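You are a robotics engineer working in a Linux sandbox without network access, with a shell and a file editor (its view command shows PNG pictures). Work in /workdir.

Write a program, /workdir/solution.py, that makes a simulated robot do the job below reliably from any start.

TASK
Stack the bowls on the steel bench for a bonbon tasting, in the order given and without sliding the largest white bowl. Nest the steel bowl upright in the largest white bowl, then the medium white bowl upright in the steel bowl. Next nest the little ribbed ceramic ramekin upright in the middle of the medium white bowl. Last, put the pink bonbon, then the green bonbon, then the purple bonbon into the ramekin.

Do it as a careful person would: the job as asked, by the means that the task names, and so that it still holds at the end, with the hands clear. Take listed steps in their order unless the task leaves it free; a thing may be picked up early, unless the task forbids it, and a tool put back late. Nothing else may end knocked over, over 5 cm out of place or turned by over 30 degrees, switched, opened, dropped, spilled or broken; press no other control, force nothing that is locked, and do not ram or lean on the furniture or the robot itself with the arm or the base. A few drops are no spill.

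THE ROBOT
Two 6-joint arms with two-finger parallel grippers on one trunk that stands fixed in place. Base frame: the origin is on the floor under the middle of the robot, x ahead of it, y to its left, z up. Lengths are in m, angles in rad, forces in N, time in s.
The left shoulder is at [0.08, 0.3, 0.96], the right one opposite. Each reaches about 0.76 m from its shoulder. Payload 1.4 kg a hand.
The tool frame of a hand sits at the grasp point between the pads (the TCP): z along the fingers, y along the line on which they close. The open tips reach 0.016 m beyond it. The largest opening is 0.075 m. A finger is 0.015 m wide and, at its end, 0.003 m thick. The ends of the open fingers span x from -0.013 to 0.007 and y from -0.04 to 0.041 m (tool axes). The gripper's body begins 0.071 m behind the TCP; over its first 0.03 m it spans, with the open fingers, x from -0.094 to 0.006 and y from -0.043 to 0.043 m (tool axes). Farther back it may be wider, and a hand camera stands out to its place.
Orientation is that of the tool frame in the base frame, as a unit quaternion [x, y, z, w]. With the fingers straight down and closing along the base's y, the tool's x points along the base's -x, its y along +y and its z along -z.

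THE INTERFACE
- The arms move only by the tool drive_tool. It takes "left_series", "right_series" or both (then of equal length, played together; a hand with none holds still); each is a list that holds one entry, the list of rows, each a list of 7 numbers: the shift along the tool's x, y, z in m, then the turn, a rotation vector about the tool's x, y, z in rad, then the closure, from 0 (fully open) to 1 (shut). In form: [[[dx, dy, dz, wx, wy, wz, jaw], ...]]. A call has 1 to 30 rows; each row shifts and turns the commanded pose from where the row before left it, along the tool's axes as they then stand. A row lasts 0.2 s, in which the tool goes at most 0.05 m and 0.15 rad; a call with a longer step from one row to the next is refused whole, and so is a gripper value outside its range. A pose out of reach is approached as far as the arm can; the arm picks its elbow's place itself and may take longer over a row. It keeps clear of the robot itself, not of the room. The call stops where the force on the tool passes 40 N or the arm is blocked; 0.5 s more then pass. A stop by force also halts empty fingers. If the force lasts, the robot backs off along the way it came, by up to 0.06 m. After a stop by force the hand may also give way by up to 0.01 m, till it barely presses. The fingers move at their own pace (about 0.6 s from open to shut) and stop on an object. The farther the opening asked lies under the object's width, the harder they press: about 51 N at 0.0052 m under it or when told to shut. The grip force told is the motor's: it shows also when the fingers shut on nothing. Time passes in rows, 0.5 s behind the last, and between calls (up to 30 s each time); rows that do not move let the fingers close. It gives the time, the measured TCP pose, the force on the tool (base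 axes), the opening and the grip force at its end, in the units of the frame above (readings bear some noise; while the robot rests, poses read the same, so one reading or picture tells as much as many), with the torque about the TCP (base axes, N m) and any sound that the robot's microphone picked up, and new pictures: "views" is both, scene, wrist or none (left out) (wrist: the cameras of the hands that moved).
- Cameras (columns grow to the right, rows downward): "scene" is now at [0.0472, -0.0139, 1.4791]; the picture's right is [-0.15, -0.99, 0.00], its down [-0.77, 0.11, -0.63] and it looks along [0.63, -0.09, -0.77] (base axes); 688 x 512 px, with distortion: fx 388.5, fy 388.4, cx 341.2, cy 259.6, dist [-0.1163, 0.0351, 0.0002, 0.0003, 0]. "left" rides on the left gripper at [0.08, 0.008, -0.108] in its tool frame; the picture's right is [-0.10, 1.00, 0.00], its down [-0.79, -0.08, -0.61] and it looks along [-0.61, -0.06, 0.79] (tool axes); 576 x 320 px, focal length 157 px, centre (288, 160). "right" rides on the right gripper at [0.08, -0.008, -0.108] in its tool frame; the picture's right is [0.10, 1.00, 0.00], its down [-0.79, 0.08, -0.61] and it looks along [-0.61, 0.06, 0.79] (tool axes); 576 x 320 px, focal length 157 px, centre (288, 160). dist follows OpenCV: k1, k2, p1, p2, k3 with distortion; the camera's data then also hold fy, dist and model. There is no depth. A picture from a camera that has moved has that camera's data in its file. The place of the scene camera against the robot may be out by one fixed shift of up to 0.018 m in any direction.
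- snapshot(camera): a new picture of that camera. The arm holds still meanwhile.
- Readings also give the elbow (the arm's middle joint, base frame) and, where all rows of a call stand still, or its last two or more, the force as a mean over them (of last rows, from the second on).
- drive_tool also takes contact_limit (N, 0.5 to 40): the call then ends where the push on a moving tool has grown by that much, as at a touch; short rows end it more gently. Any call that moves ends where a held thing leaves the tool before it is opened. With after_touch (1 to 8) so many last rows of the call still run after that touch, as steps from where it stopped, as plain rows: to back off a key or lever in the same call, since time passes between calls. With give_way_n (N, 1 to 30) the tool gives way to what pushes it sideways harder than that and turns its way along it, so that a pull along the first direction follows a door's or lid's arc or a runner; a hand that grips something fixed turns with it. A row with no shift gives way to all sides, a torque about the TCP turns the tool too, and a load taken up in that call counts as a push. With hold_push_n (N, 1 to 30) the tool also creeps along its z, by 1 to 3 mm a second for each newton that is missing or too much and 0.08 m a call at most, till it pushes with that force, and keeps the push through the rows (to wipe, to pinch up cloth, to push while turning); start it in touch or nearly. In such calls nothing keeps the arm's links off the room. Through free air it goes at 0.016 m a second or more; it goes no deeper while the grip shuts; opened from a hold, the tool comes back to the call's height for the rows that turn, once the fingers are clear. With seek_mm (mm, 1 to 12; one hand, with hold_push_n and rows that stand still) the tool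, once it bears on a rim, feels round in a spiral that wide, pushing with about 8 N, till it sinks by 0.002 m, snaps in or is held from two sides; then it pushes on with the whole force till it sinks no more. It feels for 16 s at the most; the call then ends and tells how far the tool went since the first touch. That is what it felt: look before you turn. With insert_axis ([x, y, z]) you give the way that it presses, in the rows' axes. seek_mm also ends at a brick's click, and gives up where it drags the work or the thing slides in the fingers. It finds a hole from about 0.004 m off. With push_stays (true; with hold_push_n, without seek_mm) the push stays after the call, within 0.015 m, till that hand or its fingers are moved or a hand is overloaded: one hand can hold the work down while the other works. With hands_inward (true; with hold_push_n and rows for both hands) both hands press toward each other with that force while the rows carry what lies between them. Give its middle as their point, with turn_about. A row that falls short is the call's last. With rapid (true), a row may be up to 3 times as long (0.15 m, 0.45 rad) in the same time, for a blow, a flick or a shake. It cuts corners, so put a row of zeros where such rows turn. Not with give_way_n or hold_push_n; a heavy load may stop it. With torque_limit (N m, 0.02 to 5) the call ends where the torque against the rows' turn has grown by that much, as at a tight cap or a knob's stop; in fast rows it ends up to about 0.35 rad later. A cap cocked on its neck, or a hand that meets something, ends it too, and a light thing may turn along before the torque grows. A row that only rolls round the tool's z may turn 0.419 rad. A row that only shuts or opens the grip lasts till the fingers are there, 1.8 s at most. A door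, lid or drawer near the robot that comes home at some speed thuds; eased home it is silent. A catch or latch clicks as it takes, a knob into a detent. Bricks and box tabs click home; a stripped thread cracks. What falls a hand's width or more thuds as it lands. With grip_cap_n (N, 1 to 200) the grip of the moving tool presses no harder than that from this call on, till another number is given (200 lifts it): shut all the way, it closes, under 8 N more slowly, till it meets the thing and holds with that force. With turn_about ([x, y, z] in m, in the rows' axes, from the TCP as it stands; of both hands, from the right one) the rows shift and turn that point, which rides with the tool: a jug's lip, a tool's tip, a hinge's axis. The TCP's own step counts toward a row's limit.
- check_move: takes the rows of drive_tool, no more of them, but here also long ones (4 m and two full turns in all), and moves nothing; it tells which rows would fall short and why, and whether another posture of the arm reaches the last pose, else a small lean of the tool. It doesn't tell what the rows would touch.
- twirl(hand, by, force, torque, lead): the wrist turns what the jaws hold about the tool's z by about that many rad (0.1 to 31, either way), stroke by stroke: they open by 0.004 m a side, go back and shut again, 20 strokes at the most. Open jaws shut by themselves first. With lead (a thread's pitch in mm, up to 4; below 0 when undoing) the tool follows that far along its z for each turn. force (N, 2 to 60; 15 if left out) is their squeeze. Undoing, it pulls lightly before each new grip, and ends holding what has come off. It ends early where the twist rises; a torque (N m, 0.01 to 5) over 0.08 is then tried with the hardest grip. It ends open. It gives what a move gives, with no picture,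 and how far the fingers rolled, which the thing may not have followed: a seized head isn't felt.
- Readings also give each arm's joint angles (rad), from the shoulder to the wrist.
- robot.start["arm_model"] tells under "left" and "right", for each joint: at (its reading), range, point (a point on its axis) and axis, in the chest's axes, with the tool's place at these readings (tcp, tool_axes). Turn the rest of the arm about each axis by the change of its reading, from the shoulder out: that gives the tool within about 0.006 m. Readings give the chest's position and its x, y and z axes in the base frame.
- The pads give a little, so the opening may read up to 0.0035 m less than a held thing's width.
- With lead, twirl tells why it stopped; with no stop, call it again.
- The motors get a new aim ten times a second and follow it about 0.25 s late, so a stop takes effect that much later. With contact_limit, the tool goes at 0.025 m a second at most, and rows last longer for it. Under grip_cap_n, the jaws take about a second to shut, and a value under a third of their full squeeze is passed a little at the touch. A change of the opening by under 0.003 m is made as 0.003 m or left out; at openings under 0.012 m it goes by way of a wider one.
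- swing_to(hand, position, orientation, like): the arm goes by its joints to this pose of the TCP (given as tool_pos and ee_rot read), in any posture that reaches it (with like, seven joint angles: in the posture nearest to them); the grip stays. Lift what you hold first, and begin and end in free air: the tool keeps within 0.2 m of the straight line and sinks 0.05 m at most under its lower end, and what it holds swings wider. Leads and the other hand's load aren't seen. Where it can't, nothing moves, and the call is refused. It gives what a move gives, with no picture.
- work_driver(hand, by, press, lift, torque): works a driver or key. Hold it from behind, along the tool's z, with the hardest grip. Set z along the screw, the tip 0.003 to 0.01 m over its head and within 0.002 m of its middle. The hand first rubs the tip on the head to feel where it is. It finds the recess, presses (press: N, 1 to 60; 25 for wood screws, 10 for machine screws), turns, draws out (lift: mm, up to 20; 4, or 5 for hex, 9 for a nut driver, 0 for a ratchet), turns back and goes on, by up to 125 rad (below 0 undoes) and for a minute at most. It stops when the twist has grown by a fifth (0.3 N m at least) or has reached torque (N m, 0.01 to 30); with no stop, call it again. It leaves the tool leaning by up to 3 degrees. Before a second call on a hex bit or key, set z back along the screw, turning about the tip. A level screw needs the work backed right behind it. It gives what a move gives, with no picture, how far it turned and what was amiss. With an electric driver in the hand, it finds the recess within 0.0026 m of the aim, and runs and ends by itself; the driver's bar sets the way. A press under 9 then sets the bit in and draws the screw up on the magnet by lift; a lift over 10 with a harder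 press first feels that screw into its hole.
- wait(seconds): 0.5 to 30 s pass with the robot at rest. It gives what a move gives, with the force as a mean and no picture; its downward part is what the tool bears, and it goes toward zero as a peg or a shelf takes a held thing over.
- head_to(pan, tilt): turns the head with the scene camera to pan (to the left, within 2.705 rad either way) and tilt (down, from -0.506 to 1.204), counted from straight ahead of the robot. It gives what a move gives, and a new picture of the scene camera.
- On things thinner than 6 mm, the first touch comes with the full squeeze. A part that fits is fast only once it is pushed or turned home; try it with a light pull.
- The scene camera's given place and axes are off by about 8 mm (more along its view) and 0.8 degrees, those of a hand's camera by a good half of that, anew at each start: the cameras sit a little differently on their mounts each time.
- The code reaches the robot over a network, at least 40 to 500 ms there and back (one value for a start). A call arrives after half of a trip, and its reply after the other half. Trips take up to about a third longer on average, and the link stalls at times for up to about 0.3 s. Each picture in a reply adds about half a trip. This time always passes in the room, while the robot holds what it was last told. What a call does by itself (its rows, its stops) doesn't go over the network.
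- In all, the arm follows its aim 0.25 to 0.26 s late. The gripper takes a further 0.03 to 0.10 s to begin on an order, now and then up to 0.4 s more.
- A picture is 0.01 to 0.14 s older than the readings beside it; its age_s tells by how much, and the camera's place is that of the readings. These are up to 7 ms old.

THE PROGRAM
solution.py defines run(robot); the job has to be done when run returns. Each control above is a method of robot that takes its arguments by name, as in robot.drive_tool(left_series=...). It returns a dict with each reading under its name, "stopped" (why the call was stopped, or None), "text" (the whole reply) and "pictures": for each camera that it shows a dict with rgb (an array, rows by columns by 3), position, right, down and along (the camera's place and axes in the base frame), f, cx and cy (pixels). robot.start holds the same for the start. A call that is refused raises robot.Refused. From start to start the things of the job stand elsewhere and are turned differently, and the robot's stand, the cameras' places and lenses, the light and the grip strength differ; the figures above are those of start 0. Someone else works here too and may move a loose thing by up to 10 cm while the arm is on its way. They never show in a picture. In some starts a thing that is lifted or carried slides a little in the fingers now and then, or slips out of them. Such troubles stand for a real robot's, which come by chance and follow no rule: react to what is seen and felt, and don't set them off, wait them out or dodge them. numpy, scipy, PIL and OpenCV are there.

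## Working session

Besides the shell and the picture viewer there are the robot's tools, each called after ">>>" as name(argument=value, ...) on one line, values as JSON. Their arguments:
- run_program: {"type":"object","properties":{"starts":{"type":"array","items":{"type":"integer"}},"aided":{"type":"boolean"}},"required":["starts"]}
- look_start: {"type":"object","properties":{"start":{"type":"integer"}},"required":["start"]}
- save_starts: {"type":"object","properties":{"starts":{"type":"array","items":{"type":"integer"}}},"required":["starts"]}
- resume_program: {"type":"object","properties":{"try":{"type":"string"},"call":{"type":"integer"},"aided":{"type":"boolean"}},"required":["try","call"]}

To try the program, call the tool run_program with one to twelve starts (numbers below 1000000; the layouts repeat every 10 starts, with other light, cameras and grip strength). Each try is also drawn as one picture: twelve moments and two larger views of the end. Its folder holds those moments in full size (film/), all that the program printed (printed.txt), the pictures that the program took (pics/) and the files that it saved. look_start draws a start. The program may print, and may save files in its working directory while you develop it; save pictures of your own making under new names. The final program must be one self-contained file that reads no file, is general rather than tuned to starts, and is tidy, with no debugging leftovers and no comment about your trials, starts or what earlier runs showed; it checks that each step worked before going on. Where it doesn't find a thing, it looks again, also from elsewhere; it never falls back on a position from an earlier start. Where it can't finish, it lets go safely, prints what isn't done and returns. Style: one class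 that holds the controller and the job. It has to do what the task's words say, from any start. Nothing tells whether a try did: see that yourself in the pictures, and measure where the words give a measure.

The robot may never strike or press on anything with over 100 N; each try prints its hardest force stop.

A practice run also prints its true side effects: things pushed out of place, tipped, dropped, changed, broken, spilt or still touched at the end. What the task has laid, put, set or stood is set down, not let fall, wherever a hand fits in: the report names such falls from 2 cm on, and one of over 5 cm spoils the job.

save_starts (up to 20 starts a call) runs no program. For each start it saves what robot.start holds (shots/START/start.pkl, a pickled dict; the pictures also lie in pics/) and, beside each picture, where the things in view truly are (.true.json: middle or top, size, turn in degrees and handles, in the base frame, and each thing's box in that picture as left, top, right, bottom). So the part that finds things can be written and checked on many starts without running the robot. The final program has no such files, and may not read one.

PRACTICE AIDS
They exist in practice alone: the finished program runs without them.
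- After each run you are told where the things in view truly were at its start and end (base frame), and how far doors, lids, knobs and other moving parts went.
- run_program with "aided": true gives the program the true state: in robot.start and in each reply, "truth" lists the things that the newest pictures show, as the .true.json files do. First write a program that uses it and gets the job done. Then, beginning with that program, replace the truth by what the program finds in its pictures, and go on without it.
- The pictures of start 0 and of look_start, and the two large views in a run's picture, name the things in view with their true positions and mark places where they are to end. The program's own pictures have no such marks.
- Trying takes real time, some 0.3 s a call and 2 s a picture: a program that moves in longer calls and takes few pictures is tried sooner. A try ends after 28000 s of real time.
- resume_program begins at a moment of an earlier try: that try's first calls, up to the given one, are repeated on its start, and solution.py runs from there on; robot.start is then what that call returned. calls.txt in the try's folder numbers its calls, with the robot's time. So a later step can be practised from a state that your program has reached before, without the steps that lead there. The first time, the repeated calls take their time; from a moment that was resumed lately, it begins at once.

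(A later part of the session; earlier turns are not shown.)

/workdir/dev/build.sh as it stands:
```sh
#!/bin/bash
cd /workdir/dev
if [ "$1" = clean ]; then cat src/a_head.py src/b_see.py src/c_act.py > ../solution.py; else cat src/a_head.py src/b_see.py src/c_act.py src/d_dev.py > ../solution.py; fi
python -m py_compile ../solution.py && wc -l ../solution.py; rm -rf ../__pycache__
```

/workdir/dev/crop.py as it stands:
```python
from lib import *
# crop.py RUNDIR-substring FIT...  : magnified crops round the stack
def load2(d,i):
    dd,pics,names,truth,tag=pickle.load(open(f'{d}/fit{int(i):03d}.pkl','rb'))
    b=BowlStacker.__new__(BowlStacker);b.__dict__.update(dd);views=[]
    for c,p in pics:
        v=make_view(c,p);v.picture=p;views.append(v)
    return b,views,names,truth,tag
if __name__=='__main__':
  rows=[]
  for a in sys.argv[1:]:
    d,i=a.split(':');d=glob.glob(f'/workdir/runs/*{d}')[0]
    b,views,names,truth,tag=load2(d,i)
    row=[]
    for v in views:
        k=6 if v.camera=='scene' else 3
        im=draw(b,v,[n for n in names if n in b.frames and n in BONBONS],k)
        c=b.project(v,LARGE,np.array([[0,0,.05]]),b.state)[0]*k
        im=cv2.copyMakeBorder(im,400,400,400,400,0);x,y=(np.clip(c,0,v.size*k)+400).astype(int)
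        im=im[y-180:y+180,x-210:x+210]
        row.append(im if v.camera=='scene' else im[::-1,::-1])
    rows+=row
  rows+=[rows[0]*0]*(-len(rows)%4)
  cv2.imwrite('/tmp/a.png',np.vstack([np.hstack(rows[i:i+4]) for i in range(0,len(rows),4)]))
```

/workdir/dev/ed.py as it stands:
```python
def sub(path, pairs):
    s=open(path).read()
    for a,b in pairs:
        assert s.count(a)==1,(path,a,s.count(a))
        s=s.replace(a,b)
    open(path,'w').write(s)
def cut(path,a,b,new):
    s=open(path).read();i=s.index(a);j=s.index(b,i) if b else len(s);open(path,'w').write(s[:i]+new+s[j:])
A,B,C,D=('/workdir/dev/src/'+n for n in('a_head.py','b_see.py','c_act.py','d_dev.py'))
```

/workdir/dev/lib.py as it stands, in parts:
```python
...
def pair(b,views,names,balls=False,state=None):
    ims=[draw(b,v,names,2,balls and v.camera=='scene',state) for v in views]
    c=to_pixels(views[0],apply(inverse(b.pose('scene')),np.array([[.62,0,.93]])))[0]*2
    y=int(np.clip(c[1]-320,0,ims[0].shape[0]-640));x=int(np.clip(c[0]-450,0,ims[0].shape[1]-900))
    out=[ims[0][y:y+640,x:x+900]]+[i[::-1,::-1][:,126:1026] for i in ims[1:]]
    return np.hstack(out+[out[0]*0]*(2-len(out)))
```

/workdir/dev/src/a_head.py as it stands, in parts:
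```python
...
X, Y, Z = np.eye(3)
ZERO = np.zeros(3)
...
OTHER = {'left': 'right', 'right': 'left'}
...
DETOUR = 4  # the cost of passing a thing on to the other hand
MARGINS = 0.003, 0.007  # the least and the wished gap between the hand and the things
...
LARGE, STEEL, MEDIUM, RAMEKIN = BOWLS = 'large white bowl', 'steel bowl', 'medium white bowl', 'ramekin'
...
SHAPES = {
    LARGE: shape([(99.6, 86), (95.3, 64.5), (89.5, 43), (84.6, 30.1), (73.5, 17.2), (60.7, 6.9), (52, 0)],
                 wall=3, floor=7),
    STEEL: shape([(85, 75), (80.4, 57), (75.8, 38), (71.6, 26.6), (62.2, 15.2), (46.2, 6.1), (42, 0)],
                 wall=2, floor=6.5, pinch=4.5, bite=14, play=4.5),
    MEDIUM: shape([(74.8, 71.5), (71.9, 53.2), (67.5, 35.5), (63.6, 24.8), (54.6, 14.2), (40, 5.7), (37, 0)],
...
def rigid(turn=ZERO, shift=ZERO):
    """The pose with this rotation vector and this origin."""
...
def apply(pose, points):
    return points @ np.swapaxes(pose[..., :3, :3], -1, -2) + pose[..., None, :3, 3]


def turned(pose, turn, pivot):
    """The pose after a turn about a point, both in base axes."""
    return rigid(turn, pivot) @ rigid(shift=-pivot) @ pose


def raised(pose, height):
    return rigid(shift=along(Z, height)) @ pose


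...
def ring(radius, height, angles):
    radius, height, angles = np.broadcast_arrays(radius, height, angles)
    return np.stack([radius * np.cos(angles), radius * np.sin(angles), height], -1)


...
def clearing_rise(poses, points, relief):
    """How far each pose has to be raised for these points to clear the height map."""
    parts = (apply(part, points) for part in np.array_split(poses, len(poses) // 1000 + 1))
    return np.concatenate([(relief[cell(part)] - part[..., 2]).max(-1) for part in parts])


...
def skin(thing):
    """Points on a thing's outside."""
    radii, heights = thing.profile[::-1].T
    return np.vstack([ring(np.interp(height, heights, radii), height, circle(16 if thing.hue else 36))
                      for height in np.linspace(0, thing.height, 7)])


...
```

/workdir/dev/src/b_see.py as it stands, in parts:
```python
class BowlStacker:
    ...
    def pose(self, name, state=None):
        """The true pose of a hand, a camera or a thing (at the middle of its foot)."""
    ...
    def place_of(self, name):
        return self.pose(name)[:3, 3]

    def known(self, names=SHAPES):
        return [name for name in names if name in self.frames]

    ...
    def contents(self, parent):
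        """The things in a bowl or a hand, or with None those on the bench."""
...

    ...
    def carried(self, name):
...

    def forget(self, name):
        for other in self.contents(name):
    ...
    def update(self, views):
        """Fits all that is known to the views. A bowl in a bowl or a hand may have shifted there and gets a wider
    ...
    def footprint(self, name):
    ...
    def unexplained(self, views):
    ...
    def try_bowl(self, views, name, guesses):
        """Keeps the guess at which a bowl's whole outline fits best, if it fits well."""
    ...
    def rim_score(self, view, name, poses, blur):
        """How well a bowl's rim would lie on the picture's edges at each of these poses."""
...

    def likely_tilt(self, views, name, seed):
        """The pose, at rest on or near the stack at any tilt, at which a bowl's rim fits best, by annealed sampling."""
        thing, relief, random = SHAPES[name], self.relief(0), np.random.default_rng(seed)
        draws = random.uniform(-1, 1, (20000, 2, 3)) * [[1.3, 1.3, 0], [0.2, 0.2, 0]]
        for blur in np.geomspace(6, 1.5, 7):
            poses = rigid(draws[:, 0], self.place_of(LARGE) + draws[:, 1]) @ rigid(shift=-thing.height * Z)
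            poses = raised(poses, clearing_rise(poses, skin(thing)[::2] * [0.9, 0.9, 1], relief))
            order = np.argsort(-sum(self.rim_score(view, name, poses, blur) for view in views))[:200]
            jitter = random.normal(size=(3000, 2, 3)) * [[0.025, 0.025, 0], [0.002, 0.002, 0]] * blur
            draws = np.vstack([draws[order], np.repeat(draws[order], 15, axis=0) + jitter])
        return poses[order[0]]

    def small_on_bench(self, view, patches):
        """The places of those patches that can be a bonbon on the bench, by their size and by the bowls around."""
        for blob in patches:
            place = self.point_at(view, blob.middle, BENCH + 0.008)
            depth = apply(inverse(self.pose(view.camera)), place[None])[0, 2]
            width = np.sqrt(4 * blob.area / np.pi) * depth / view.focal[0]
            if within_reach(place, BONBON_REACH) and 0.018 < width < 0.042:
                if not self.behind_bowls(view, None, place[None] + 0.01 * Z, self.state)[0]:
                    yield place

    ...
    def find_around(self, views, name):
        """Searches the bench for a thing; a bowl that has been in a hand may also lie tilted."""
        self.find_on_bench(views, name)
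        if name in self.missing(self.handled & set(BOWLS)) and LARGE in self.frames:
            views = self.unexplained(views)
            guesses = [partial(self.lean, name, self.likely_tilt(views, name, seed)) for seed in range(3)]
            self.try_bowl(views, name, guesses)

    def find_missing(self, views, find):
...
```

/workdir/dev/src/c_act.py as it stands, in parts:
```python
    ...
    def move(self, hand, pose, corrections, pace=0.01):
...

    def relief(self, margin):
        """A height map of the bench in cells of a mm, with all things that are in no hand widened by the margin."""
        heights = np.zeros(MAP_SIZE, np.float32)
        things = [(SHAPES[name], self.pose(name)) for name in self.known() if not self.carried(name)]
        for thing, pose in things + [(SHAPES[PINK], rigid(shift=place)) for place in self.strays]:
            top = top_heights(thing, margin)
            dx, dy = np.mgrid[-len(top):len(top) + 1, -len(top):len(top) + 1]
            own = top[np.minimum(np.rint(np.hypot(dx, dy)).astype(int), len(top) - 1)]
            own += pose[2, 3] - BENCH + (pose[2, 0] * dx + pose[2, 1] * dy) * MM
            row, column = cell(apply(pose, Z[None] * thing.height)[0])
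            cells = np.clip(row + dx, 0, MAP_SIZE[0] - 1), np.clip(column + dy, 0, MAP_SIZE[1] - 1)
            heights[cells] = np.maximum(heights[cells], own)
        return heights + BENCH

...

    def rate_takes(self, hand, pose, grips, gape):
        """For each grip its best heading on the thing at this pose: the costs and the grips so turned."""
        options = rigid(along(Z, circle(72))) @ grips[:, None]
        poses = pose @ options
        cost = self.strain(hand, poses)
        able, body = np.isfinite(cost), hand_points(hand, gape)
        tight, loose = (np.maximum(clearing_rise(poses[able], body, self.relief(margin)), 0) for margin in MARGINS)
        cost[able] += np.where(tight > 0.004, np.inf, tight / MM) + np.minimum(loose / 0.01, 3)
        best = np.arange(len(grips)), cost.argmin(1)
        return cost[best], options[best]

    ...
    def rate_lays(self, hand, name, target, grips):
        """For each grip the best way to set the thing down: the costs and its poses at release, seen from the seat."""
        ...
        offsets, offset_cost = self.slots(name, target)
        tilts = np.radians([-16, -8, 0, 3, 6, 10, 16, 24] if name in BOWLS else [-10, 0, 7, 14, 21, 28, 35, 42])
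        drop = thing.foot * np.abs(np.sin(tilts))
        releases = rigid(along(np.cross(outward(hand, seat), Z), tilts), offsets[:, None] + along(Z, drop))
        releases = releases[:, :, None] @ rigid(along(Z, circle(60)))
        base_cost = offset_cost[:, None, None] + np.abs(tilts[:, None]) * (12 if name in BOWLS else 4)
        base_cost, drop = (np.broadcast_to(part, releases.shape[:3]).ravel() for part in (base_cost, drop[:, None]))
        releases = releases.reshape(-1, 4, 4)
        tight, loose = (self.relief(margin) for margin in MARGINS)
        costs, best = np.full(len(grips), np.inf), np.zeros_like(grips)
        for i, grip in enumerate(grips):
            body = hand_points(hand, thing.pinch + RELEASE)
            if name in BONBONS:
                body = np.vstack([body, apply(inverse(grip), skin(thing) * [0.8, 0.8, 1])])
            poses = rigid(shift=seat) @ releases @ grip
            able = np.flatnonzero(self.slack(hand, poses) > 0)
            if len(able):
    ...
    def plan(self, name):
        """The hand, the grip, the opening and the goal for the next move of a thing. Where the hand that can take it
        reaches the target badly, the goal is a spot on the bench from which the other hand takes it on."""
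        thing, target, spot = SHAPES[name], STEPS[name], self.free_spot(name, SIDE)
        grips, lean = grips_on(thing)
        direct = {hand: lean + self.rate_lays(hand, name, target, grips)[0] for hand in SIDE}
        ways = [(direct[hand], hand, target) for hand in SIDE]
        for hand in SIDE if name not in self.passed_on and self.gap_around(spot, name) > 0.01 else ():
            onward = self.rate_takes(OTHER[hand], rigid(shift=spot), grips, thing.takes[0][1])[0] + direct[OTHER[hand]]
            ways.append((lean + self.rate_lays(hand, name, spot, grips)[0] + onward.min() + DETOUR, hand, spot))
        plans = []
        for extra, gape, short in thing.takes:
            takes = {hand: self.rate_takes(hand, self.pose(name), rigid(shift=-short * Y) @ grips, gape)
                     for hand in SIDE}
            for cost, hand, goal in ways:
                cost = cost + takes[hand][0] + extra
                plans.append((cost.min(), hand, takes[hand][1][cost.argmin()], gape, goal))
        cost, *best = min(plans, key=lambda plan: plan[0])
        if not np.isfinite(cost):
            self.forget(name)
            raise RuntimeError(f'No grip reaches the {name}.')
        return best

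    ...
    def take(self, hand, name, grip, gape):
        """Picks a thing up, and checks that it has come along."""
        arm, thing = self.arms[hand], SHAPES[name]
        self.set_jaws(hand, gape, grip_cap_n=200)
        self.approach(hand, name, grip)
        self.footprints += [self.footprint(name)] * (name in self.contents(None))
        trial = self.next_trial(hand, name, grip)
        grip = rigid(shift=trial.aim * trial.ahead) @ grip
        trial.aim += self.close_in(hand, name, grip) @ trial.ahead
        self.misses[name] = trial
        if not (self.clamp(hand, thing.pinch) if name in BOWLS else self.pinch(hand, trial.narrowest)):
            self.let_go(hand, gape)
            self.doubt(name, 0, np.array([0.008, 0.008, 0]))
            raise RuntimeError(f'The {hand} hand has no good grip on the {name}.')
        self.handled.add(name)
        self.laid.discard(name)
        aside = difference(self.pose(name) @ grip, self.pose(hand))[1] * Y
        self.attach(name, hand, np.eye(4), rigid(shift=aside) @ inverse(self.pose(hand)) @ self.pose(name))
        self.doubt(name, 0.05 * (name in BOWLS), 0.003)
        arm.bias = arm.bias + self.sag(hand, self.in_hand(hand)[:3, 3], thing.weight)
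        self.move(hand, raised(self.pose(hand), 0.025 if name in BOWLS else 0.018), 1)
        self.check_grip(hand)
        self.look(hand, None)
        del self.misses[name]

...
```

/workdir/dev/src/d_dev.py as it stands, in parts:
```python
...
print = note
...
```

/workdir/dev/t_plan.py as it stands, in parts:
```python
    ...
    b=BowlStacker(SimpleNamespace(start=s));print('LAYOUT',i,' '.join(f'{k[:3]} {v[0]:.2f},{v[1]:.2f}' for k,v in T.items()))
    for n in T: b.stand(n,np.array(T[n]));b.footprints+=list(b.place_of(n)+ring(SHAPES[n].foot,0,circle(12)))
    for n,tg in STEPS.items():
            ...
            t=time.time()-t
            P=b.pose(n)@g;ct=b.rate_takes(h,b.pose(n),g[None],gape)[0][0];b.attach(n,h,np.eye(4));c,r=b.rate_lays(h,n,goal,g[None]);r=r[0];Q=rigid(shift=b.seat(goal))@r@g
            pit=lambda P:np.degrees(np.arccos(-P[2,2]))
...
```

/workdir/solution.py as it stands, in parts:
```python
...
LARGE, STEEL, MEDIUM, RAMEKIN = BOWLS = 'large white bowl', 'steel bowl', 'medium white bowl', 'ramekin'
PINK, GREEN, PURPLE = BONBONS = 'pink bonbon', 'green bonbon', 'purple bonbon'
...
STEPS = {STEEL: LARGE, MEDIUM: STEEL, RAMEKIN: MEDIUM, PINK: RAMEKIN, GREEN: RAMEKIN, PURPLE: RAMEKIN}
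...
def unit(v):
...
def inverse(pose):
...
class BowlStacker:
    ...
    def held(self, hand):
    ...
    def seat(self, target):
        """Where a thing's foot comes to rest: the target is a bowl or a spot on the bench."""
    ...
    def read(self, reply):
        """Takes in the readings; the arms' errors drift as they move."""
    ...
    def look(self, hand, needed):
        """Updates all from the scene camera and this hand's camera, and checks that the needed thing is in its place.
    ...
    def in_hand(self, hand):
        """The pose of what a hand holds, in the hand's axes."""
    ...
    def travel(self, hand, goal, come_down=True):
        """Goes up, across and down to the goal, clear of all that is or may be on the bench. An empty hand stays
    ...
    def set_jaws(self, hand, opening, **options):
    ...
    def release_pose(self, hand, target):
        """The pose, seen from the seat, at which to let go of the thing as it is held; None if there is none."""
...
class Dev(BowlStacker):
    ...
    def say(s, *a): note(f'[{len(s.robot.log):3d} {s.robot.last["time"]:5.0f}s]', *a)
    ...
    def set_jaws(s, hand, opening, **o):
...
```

View /tmp/a.png

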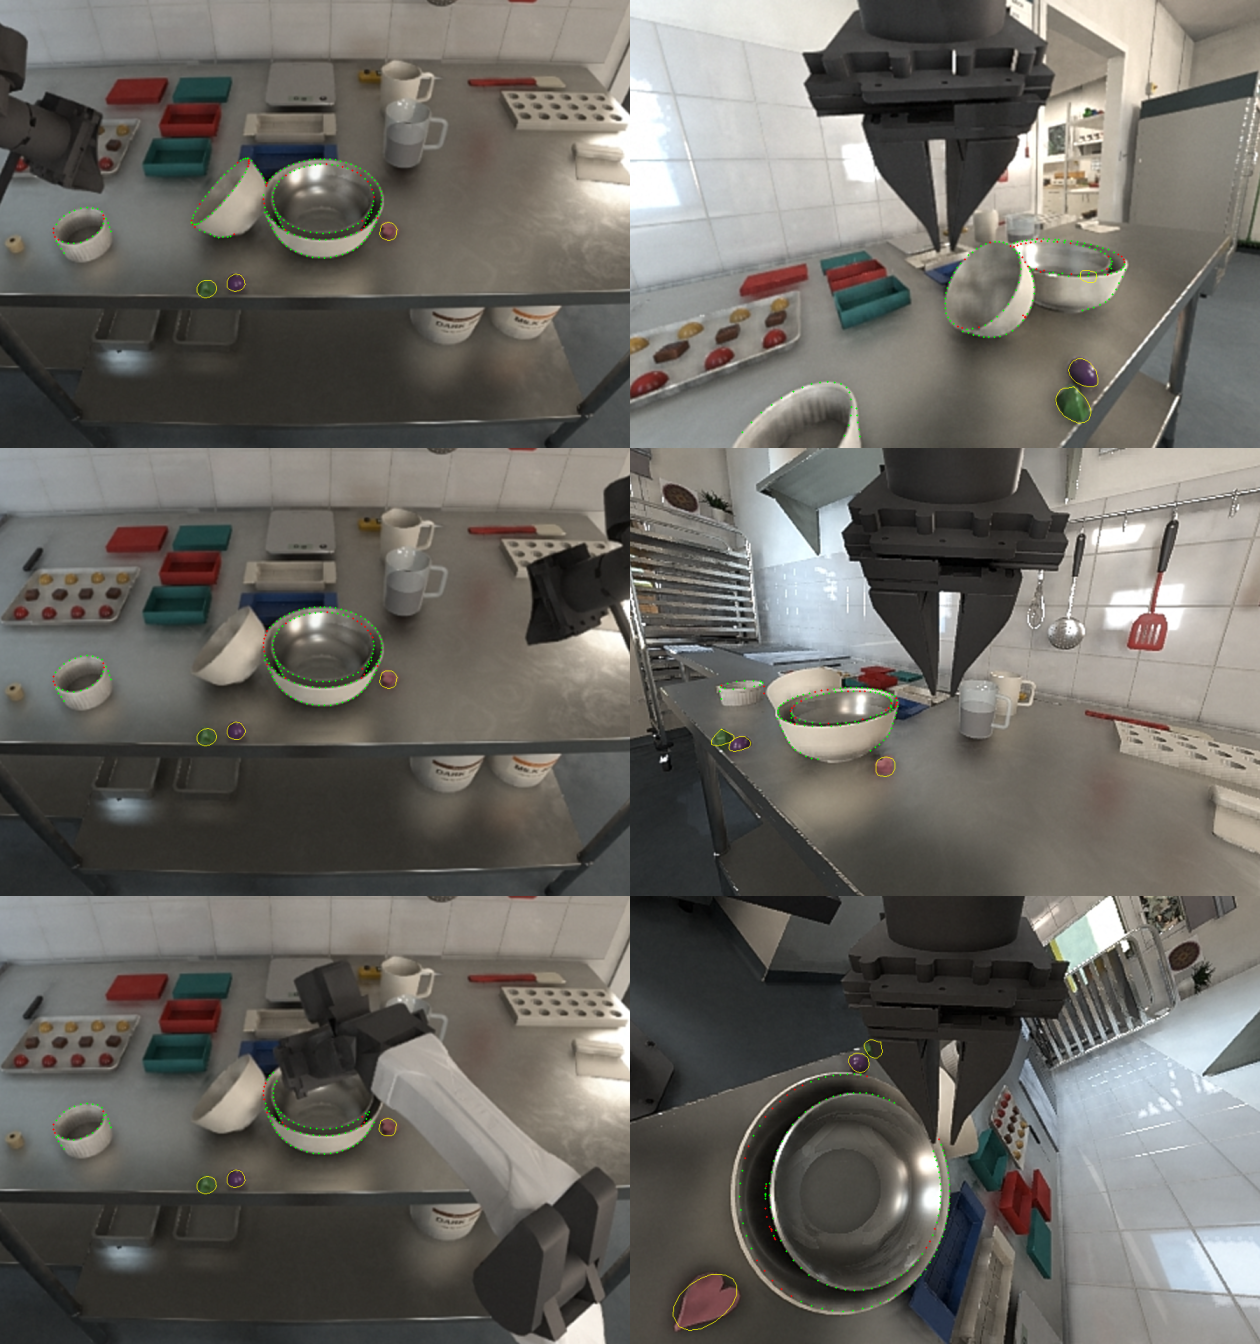

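```bash
cd /workdir/dev; cat > e22.py <<'EOF'
from ed import *
cut(B,"    def likely_tilt","    def small_on_bench",'''    def likely_tilt(self, views, name, place):
        """The resting pose near a place, at any tilt, at which a bowl's rim fits best, found by annealed sampling."""
        thing, relief, random = SHAPES[name], self.relief(0), np.random.default_rng(0)
        draws = random.uniform(-1, 1, (12000, 2, 3)) * [[1.3, 1.3, 0], [0.08, 0.08, 0]]
        for blur in np.geomspace(5, 1.5, 6):
            poses = rigid(draws[:, 0], place + draws[:, 1]) @ rigid(shift=-thing.height * Z)
            poses = raised(poses, clearing_rise(poses, skin(thing)[::2] * [0.9, 0.9, 1], relief))
            order = np.argsort(-sum(self.rim_score(view, name, poses, blur) for view in views))[:200]
            jitter = random.normal(size=(3000, 2, 3)) * [[0.025, 0.025, 0], [0.002, 0.002, 0]] * blur
            draws = np.vstack([draws[order], np.repeat(draws[order], 15, axis=0) + jitter])
        return poses[order[0]]

''')
sub(B,[('''a bowl that has been in a hand may also lie tilted."""''','''a bowl that has been in a hand may also lie tilted on or by the stack."""'''),
('''            views = self.unexplained(views)
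            guesses = [partial(self.lean, name, self.likely_tilt(views, name, seed)) for seed in range(3)]
            self.try_bowl(views, name, guesses)
''','''            around = np.vstack([ZERO, ring(0.14, 0, np.radians([90, 150, 210, 270]))]) + self.place_of(LARGE)
            views = self.unexplained(views)
            poses = [self.likely_tilt(views, name, place) for place in around]
            self.try_bowl(views, name, [partial(self.lean, name, pose) for pose in poses])
''')])
sub(C,[('''    def relief(self, margin):
        """A height map of the bench in cells of a mm, with all things that are in no hand widened by the margin."""''','''    def relief(self, margin, without=None):
        """A height map of the bench in cells of a mm, with all things that are in no hand widened by the margin."""'''),
("for name in self.known() if not self.carried(name)]","for name in self.known() if name != without\n                  and not self.carried(name)]"),
('''    def rate_takes(self, hand, pose, grips, gape):
        """For each grip its best heading on the thing at this pose: the costs and the grips so turned."""
''','''    def rate_takes(self, hand, name, pose, grips, gape):
        """For each grip its best heading on the thing at this pose: the costs and the grips so turned. The height map
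        cannot show the overhang of a tilted bowl, so such a bowl is left out of it."""
        reliefs = [self.relief(margin, name if pose[2, 2] < 0.95 else None) for margin in MARGINS]
'''),
("clearing_rise(poses[able], body, self.relief(margin)), 0) for margin in MARGINS)","clearing_rise(poses[able], body, relief), 0) for relief in reliefs)"),
("tight, loose = (self.relief(margin) for margin in MARGINS)","tight, loose = (self.relief(margin, name) for margin in MARGINS)"),
("""            onward = self.rate_takes(OTHER[hand], rigid(shift=spot), grips, thing.takes[0][1])[0] + direct[OTHER[hand]]
            ways.append((lean + self.rate_lays(hand, name, spot, grips)[0] + onward.min() + DETOUR, hand, spot))
""","""            onward = self.rate_takes(OTHER[hand], name, rigid(shift=spot), grips, thing.takes[0][1])[0]
            onward = (onward + direct[OTHER[hand]]).min() + DETOUR
            ways.append((lean + self.rate_lays(hand, name, spot, grips)[0] + onward, hand, spot))
"""),
("self.rate_takes(hand, self.pose(name), rigid","self.rate_takes(hand, name, self.pose(name), rigid"),
("""        self.move(hand, raised(self.pose(hand), 0.025 if name in BOWLS else 0.018), 1)
""","""        self.move(hand, rigid(shift=(0.025 if name in BOWLS else 0.018) * self.pose(name)[:3, 2]) @ self.pose(hand), 1)
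"""),
("""        self.footprints += [self.footprint(name)] * (name in self.contents(None))
""","""        if name not in self.handled:
            self.footprints.append(self.footprint(name))
"""),
])
EOF
python e22.py; ./build.sh; sed -i 's/b.footprints+=list(b.place_of(n)+ring(SHAPES\[n\].foot,0,circle(12)))/b.footprints.append(b.footprint(n))/; s/b.rate_takes(h,b.pose(n)/b.rate_takes(h,n,b.pose(n)/' t_plan.py
cat > t_tilt.py <<'EOF'
from crop import *
rows=[]
for a in sys.argv[2:]:
    d,i=a.split(':');d=glob.glob(f'/workdir/runs/*{d}')[0]
    b,views,names,truth,tag=load2(d,i);name=[n for n in BOWLS if n.startswith(sys.argv[1])][0]
    b.footprints=[np.array(f).reshape(-1,3) for f in b.footprints]
    b.forget(name);b.update(views);t=time.time()
    b.find_around(views,name);print(a,'found',name in b.frames,round(time.time()-t),'true',(np.array(truth[name]['centre'])-truth[LARGE]['centre'])*1e3,truth[name].get('tilt'))
    if name in b.frames:
        r=b.update(views)[name];P=b.pose(name);print((apply(P,Z[None]*SHAPES[name].height/2)[0]-b.place_of(LARGE)-.043*Z)*1e3,P[:3,2],r)
        try:
            h,g,gape,goal=b.plan(name);print(h,gape,goal,b.pose(name)@g)
        except RuntimeError as e: print(e)
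    rows.append(cv2.resize(pair(b,views,b.known()),None,fx=.7,fy=.7,interpolation=cv2.INTER_AREA))
cv2.imwrite('/tmp/a.png',np.vstack(rows))
EOF
python t_tilt.py med 037_start46:20 037_start46:21 037_start46:23; python t_plan.py 0 1 2 3 4 5 6 7 8 9 | cut -c1-130
```

```text
1582 ../solution.py
037_start46:20 found True 2 true [ 16. 149.  11.] 45
[ 15.65 149.56   9.54] [0.16 0.69 0.71] namespace(cameras={'left camera', 'scene'}, missed=False, gone=False, support=np.float64(0.8387096774193549), weight=np.float64(8.571931260728558))
left 0.032 steel bowl [[-0.58  0.44  0.69  0.62]
 [-0.26  0.7  -0.67  0.12]
 [-0.77 -0.56 -0.29  1.03]
 [ 0.    0.    0.    1.  ]]
037_start46:21 found False 2 true [ 16. 149.  11.] 45
037_start46:23 found False 2 true [ 16. 149.  11.] 45
LAYOUT 0 ste 0.59,-0.35 lar 0.58,-0.04 med 0.64,0.16 ram 0.61,0.35 pin 0.54,-0.20 gre 0.53,0.24 pur 0.52,0.14
 steel  right  take c0.2 pitch 50 g32 | lay c1.4 pitch 50 tilt 0 off [5. 0. 3.] 1.9s
 medium left   take c0.2 pitch 56 g32 | lay c1.8 pitch 56 tilt 0 off [0. 0. 9.] 1.8s
 rameki left   take c0.2 pitch 48 g32 | lay c1.1 pitch 48 tilt 0 off [0. 0. 3.] 1.6s
 pink b right  take c0.2 pitch 48 g46 | lay c4.4 pitch 48 tilt 0 off [ 6. 18.  3.] 4.9s
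 green  left   take c0.2 pitch 44 g46 | lay c4.3 pitch 51 tilt 7 off [21. -9.  8.] 4.7s
 purple left   take c0.3 pitch 24 g46 | lay c12.5 pitch 43 tilt 21 off [-12.  -9.  21.] 5.3s
LAYOUT 1 ste 0.71,-0.40 lar 0.69,-0.06 med 0.75,0.18 ram 0.66,0.37 pin 0.59,-0.18 gre 0.57,0.14 pur 0.63,0.13
 steel  right  take c0.2 pitch 57 g32 | lay c1.6 pitch 57 tilt 0 off [5. 0. 4.] 1.0s
 medium left   take c0.3 pitch 64 g32 | lay c3.7 pitch 67 tilt 3 off [2. 2. 8.] 0.9s
 rameki left   take c0.3 pitch 60 g32 | lay c10.6 pitch 76 tilt 16 off [ 0.  0. 19.] 0.7s
 pink b right  take c0.2 pitch 44 g46 | lay c12.0 pitch 58 tilt 14 off [15. -3. 16.] 2.2s
 green  left  [0.59 0.06 0.9 ] take c0.2 pitch 44 g46 | lay c0.3 pitch 44 tilt 0 off [0. 0. 0.] 2.9s
 green  right  take c0.7 pitch 48 g46 | lay c15.6 pitch 61 tilt 14 off [ 9. 18. 23.] 2.7s
 purple left   take c0.7 pitch 36 g46 | lay c37.2 pitch 64 tilt 28 off [-21.   0.  36.] 3.0s
LAYOUT 2 ste 0.69,-0.36 lar 0.64,-0.06 med 0.69,0.14 ram 0.56,0.28 pin 0.52,-0.29 gre 0.52,0.18 pur 0.53,0.07
 steel  right  take c0.2 pitch 57 g32 | lay c1.4 pitch 57 tilt 0 off [5. 0. 4.] 1.4s
 medium left   take c0.3 pitch 64 g32 | lay c2.0 pitch 64 tilt 0 off [2. 2. 4.] 1.4s
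 rameki left   take c0.2 pitch 60 g32 | lay c3.1 pitch 60 tilt 0 off [ 0.  0. 11.] 1.3s
 pink b right  take c0.2 pitch 48 g46 | lay c7.8 pitch 54 tilt 7 off [18. -6. 12.] 3.6s
 green  right  take c1.6 pitch 48 g46 | lay c7.4 pitch 54 tilt 7 off [ 6. 21. 15.] 3.7s
 purple right  take c1.0 pitch 36 g46 | lay c12.4 pitch 43 tilt 7 off [-12.  -9.  21.] 4.1s
LAYOUT 3 ste 0.68,-0.39 lar 0.58,-0.06 med 0.64,0.16 ram 0.59,0.40 pin 0.60,-0.26 gre 0.60,0.29 pur 0.52,0.14
 steel  right  take c0.2 pitch 57 g32 | lay c1.4 pitch 57 tilt 0 off [5. 0. 4.] 1.7s
 medium left   take c0.2 pitch 64 g32 | lay c1.9 pitch 64 tilt 0 off [2. 2. 4.] 1.7s
 rameki left   take c0.2 pitch 48 g32 | lay c1.5 pitch 48 tilt 0 off [0. 0. 3.] 1.7s
 pink b right  take c0.2 pitch 48 g46 | lay c4.2 pitch 48 tilt 0 off [ 6. 18.  3.] 4.6s
 green  left   take c0.2 pitch 44 g46 | lay c5.1 pitch 51 tilt 7 off [21. -9.  9.] 4.7s
 purple right  take c1.1 pitch 44 g46 | lay c8.2 pitch 34 tilt 10 off [-12.  -9.  16.] 5.2s
LAYOUT 4 ste 0.62,-0.50 lar 0.64,-0.16 med 0.67,0.12 ram 0.70,0.35 pin 0.52,-0.32 gre 0.53,0.07 pur 0.62,-0.02
 steel  right  take c0.2 pitch 50 g32 | lay c1.4 pitch 50 tilt 0 off [ 3. -3.  3.] 1.4s
 medium left   take c0.2 pitch 64 g32 | lay c5.6 pitch 70 tilt 6 off [ 2.  2. 12.] 1.2s
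 rameki left  [0.63 0.09 0.9 ] take c0.2 pitch 60 g32 | lay c0.2 pitch 60 tilt 0 off [0. 0. 0.] 1.1s
 rameki right  take c0.8 pitch 60 g32 | lay c2.5 pitch 60 tilt 0 off [ 0.  0. 11.] 0.9s
 pink b right  take c0.2 pitch 48 g46 | lay c4.8 pitch 48 tilt 0 off [12. 15.  3.] 3.2s
 green  right  take c0.5 pitch 44 g46 | lay c7.4 pitch 50 tilt 7 off [ 18. -12.  15.] 3.5s
 purple left  [0.54 0.   0.9 ] take c1.4 pitch 44 g46 | lay c0.3 pitch 44 tilt 0 off [0. 0. 0.] 4.0s
 purple right  take c0.6 pitch 36 g46 | lay c7.8 pitch 36 tilt 0 off [-15.  -6.  19.] 3.8s
LAYOUT 5 ste 0.58,-0.40 lar 0.64,-0.11 med 0.67,0.11 ram 0.68,0.28 pin 0.53,-0.27 gre 0.55,0.32 pur 0.53,0.12
 steel  right  take c0.2 pitch 57 g32 | lay c1.4 pitch 57 tilt 0 off [5. 0. 4.] 1.5s
 medium left   take c0.2 pitch 64 g32 | lay c2.4 pitch 64 tilt 0 off [2. 2. 4.] 1.3s
 rameki left  [0.58 0.05 0.9 ] take c0.2 pitch 60 g32 | lay c0.2 pitch 60 tilt 0 off [0. 0. 0.] 1.3s
 rameki right  take c0.5 pitch 48 g32 | lay c1.0 pitch 48 tilt 0 off [0. 0. 3.] 1.0s
 pink b right  take c0.2 pitch 48 g46 | lay c6.2 pitch 48 tilt 0 off [ 9. 15.  7.] 3.5s
 green  left  [0.55 0.02 0.9 ] take c0.2 pitch 44 g46 | lay c0.3 pitch 44 tilt 0 off [0. 0. 0.] 3.6s
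 green  right  take c0.5 pitch 48 g46 | lay c7.2 pitch 54 tilt 7 off [ 18. -12.  15.] 3.3s
 purple left  [0.55 0.02 0.9 ] take c0.3 pitch 32 g46 | lay c0.6 pitch 32 tilt 0 off [0. 0. 0.] 4.1s
 purple right  take c1.4 pitch 32 g46 | lay c11.3 pitch 39 tilt 7 off [-15.  -3.  20.] 3.8s
LAYOUT 6 ste 0.68,-0.27 lar 0.64,-0.01 med 0.67,0.21 ram 0.61,0.40 pin 0.63,-0.14 gre 0.51,0.17 pur 0.53,0.12
 steel  right  take c0.2 pitch 57 g32 | lay c1.5 pitch 57 tilt 0 off [5. 0. 4.] 1.4s
 medium left   take c0.2 pitch 60 g32 | lay c1.8 pitch 60 tilt 0 off [4. 0. 3.] 1.3s
 rameki left   take c0.2 pitch 52 g32 | lay c2.0 pitch 52 tilt 0 off [0. 0. 6.] 1.2s
 pink b right  take c1.0 pitch 48 g46 | lay c9.3 pitch 55 tilt 7 off [18. -3. 12.] 3.4s
 green  right  take c1.2 pitch 48 g46 | lay c11.1 pitch 54 tilt 7 off [ 6. 18. 16.] 3.9s
 purple left   take c0.3 pitch 32 g46 | lay c19.6 pitch 51 tilt 21 off [-12.  -9.  25.] 4.1s
LAYOUT 7 ste 0.71,-0.21 lar 0.69,-0.01 med 0.72,0.20 ram 0.74,0.44 pin 0.57,-0.20 pur 0.56,0.12 gre 0.59,0.37
 steel  right  take c0.2 pitch 57 g32 | lay c1.9 pitch 57 tilt 0 off [5. 0. 4.] 0.8s
 medium left   take c0.2 pitch 64 g32 | lay c2.2 pitch 64 tilt 0 off [0. 0. 9.] 0.9s
 rameki left   take c0.9 pitch 60 g32 | lay c5.6 pitch 63 tilt 3 off [ 0.  2. 14.] 0.8s
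 pink b right  take c0.3 pitch 36 g46 | lay c16.1 pitch 64 tilt 28 off [ 9. 15. 22.] 2.3s
 green  left   take c0.2 pitch 44 g46 | lay c18.8 pitch 65 tilt 21 off [ 12. -12.  24.] 2.5s
 purple left   take c0.4 pitch 32 g46 | lay c30.5 pitch 60 tilt 28 off [-15.   0.  30.] 3.1s
LAYOUT 8 ste 0.72,-0.33 lar 0.65,-0.09 med 0.71,0.15 ram 0.68,0.34 pin 0.56,-0.25 gre 0.57,0.35 pur 0.60,0.17
 steel  right  take c0.2 pitch 57 g32 | lay c1.4 pitch 57 tilt 0 off [5. 0. 4.] 1.3s
 medium left   take c0.2 pitch 64 g32 | lay c2.3 pitch 64 tilt 0 off [2. 2. 4.] 1.2s
 rameki left   take c0.2 pitch 60 g32 | lay c5.7 pitch 63 tilt 3 off [ 0.  2. 14.] 1.1s
 pink b right  take c0.2 pitch 48 g46 | lay c6.9 pitch 48 tilt 0 off [ 9. 15.  7.] 3.2s
 green  left  [0.58 0.06 0.9 ] take c0.2 pitch 44 g46 | lay c0.4 pitch 44 tilt 0 off [0. 0. 0.] 3.2s
 green  right  take c0.9 pitch 44 g46 | lay c9.6 pitch 55 tilt 14 off [21. -9. 17.] 2.8s
 purple left  [0.58 0.06 0.9 ] take c0.5 pitch 32 g46 | lay c0.8 pitch 32 tilt 0 off [0. 0. 0.] 3.6s
 purple right  take c1.0 pitch 44 g46 | lay c11.7 pitch 44 tilt 0 off [-15.  -9.  24.] 3.3s
LAYOUT 9 ste 0.65,-0.43 lar 0.64,-0.11 med 0.64,0.11 ram 0.57,0.32 pin 0.52,-0.24 gre 0.63,0.22 pur 0.52,0.08
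 steel  right  take c0.2 pitch 57 g32 | lay c1.4 pitch 57 tilt 0 off [5. 0. 4.] 1.2s
 medium right  take c0.6 pitch 64 g32 | lay c1.8 pitch 64 tilt 0 off [0. 0. 9.] 1.1s
 rameki left  [0.58 0.04 0.9 ] take c0.2 pitch 56 g32 | lay c0.2 pitch 56 tilt 0 off [0. 0. 0.] 1.1s
 rameki right  take c0.4 pitch 48 g32 | lay c1.0 pitch 48 tilt 0 off [0. 0. 3.] 0.9s
 pink b right  take c0.2 pitch 48 g46 | lay c6.2 pitch 48 tilt 0 off [ 9. 12.  3.] 3.1s
 green  left  [0.54 0.01 0.9 ] take c0.3 pitch 44 g46 | lay c0.3 pitch 44 tilt 0 off [0. 0. 0.] 3.2s
 green  right  take c0.5 pitch 48 g46 | lay c7.4 pitch 53 tilt 7 off [ 18. -12.  16.] 3.2s
 purple right  take c0.6 pitch 40 g46 | lay c11.8 pitch 40 tilt 0 off [-15.  -3.  20.] 3.9s
```

```bash
cd /workdir/dev; cat > src/x_drop.py <<'EOF'

# practice only: lets a thing fall on the way to the stack, to try the recovery
CASES = {(0.58,-0.04,0.59,-0.35): (STEEL, .110), (0.69,-0.06,0.71,-0.40): (STEEL, .060), (0.64,-0.06,0.69,-0.36): (MEDIUM, .115),
         (0.58,-0.06,0.68,-0.39): (PINK, .058), (0.64,-0.16,0.62,-0.50): (MEDIUM, .085), (0.64,-0.11,0.58,-0.40): (MEDIUM, .045),
         (0.64,-0.01,0.68,-0.27): (RAMEKIN, .085), (0.69,-0.01,0.71,-0.21): (RAMEKIN, .115), (0.65,-0.09,0.72,-0.33): (RAMEKIN, .045),
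         (0.64,-0.11,0.65,-0.43): (PINK, .085)}
_Dev = Dev
class Dev(_Dev):
    case = None; dropped = False; rounds = 0
    def steps_left(s):
        left = super().steps_left()
        return [n for n in left if list(STEPS).index(n) <= list(STEPS).index(s.case[0])] if s.case else left
    def go_on(s):
        s.rounds += 1
        if s.rounds > 5: s.checked = True; return
        return super().go_on()
    def lay(s, hand, target):
        T = s.robot.truth
        if not s.case:
            key = np.r_[T[LARGE]['centre'][:2], s.first[:2]]; s.case = CASES[min(CASES, key=lambda k: np.linalg.norm(key - k))]; s.say('CASE', s.case)
        name = s.held(hand)
        if name != s.case[0] or s.dropped or not isinstance(target, str): return super().lay(hand, target)
        s.dropped = True; release = s.release_pose(hand, target); way = unit((s.place_of(name) - s.place_of(LARGE)) * [1, 1, 0])
        s.travel(hand, rigid(shift=s.seat(target) + s.case[1] * way) @ release @ inverse(s.in_hand(hand)), come_down=False)
        s.say('DROP from', (s.place_of(name) - s.place_of(LARGE)) * 1e3); s.set_jaws(hand, 0.04); s.read(s.robot.wait(seconds=2)); s.set_jaws(hand, 0.041)
        s.look(hand, None); s.say('LANDED', (np.array(T[name]['centre']) - T[LARGE]['centre']) * 1e3, T[name].get('tilt'))
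        s.forget(name); raise RuntimeError('dropped')
    def take(s, hand, name, grip, gape):
        if name == STEEL and not s.case: s.first = s.place_of(STEEL)
        return super().take(hand, name, grip, gape)
EOF
./build.sh; cat src/x_drop.py >> ../solution.py; python -c "import ast;ast.parse(open('/workdir/solution.py').read())"
```

```text
1582 ../solution.py
```

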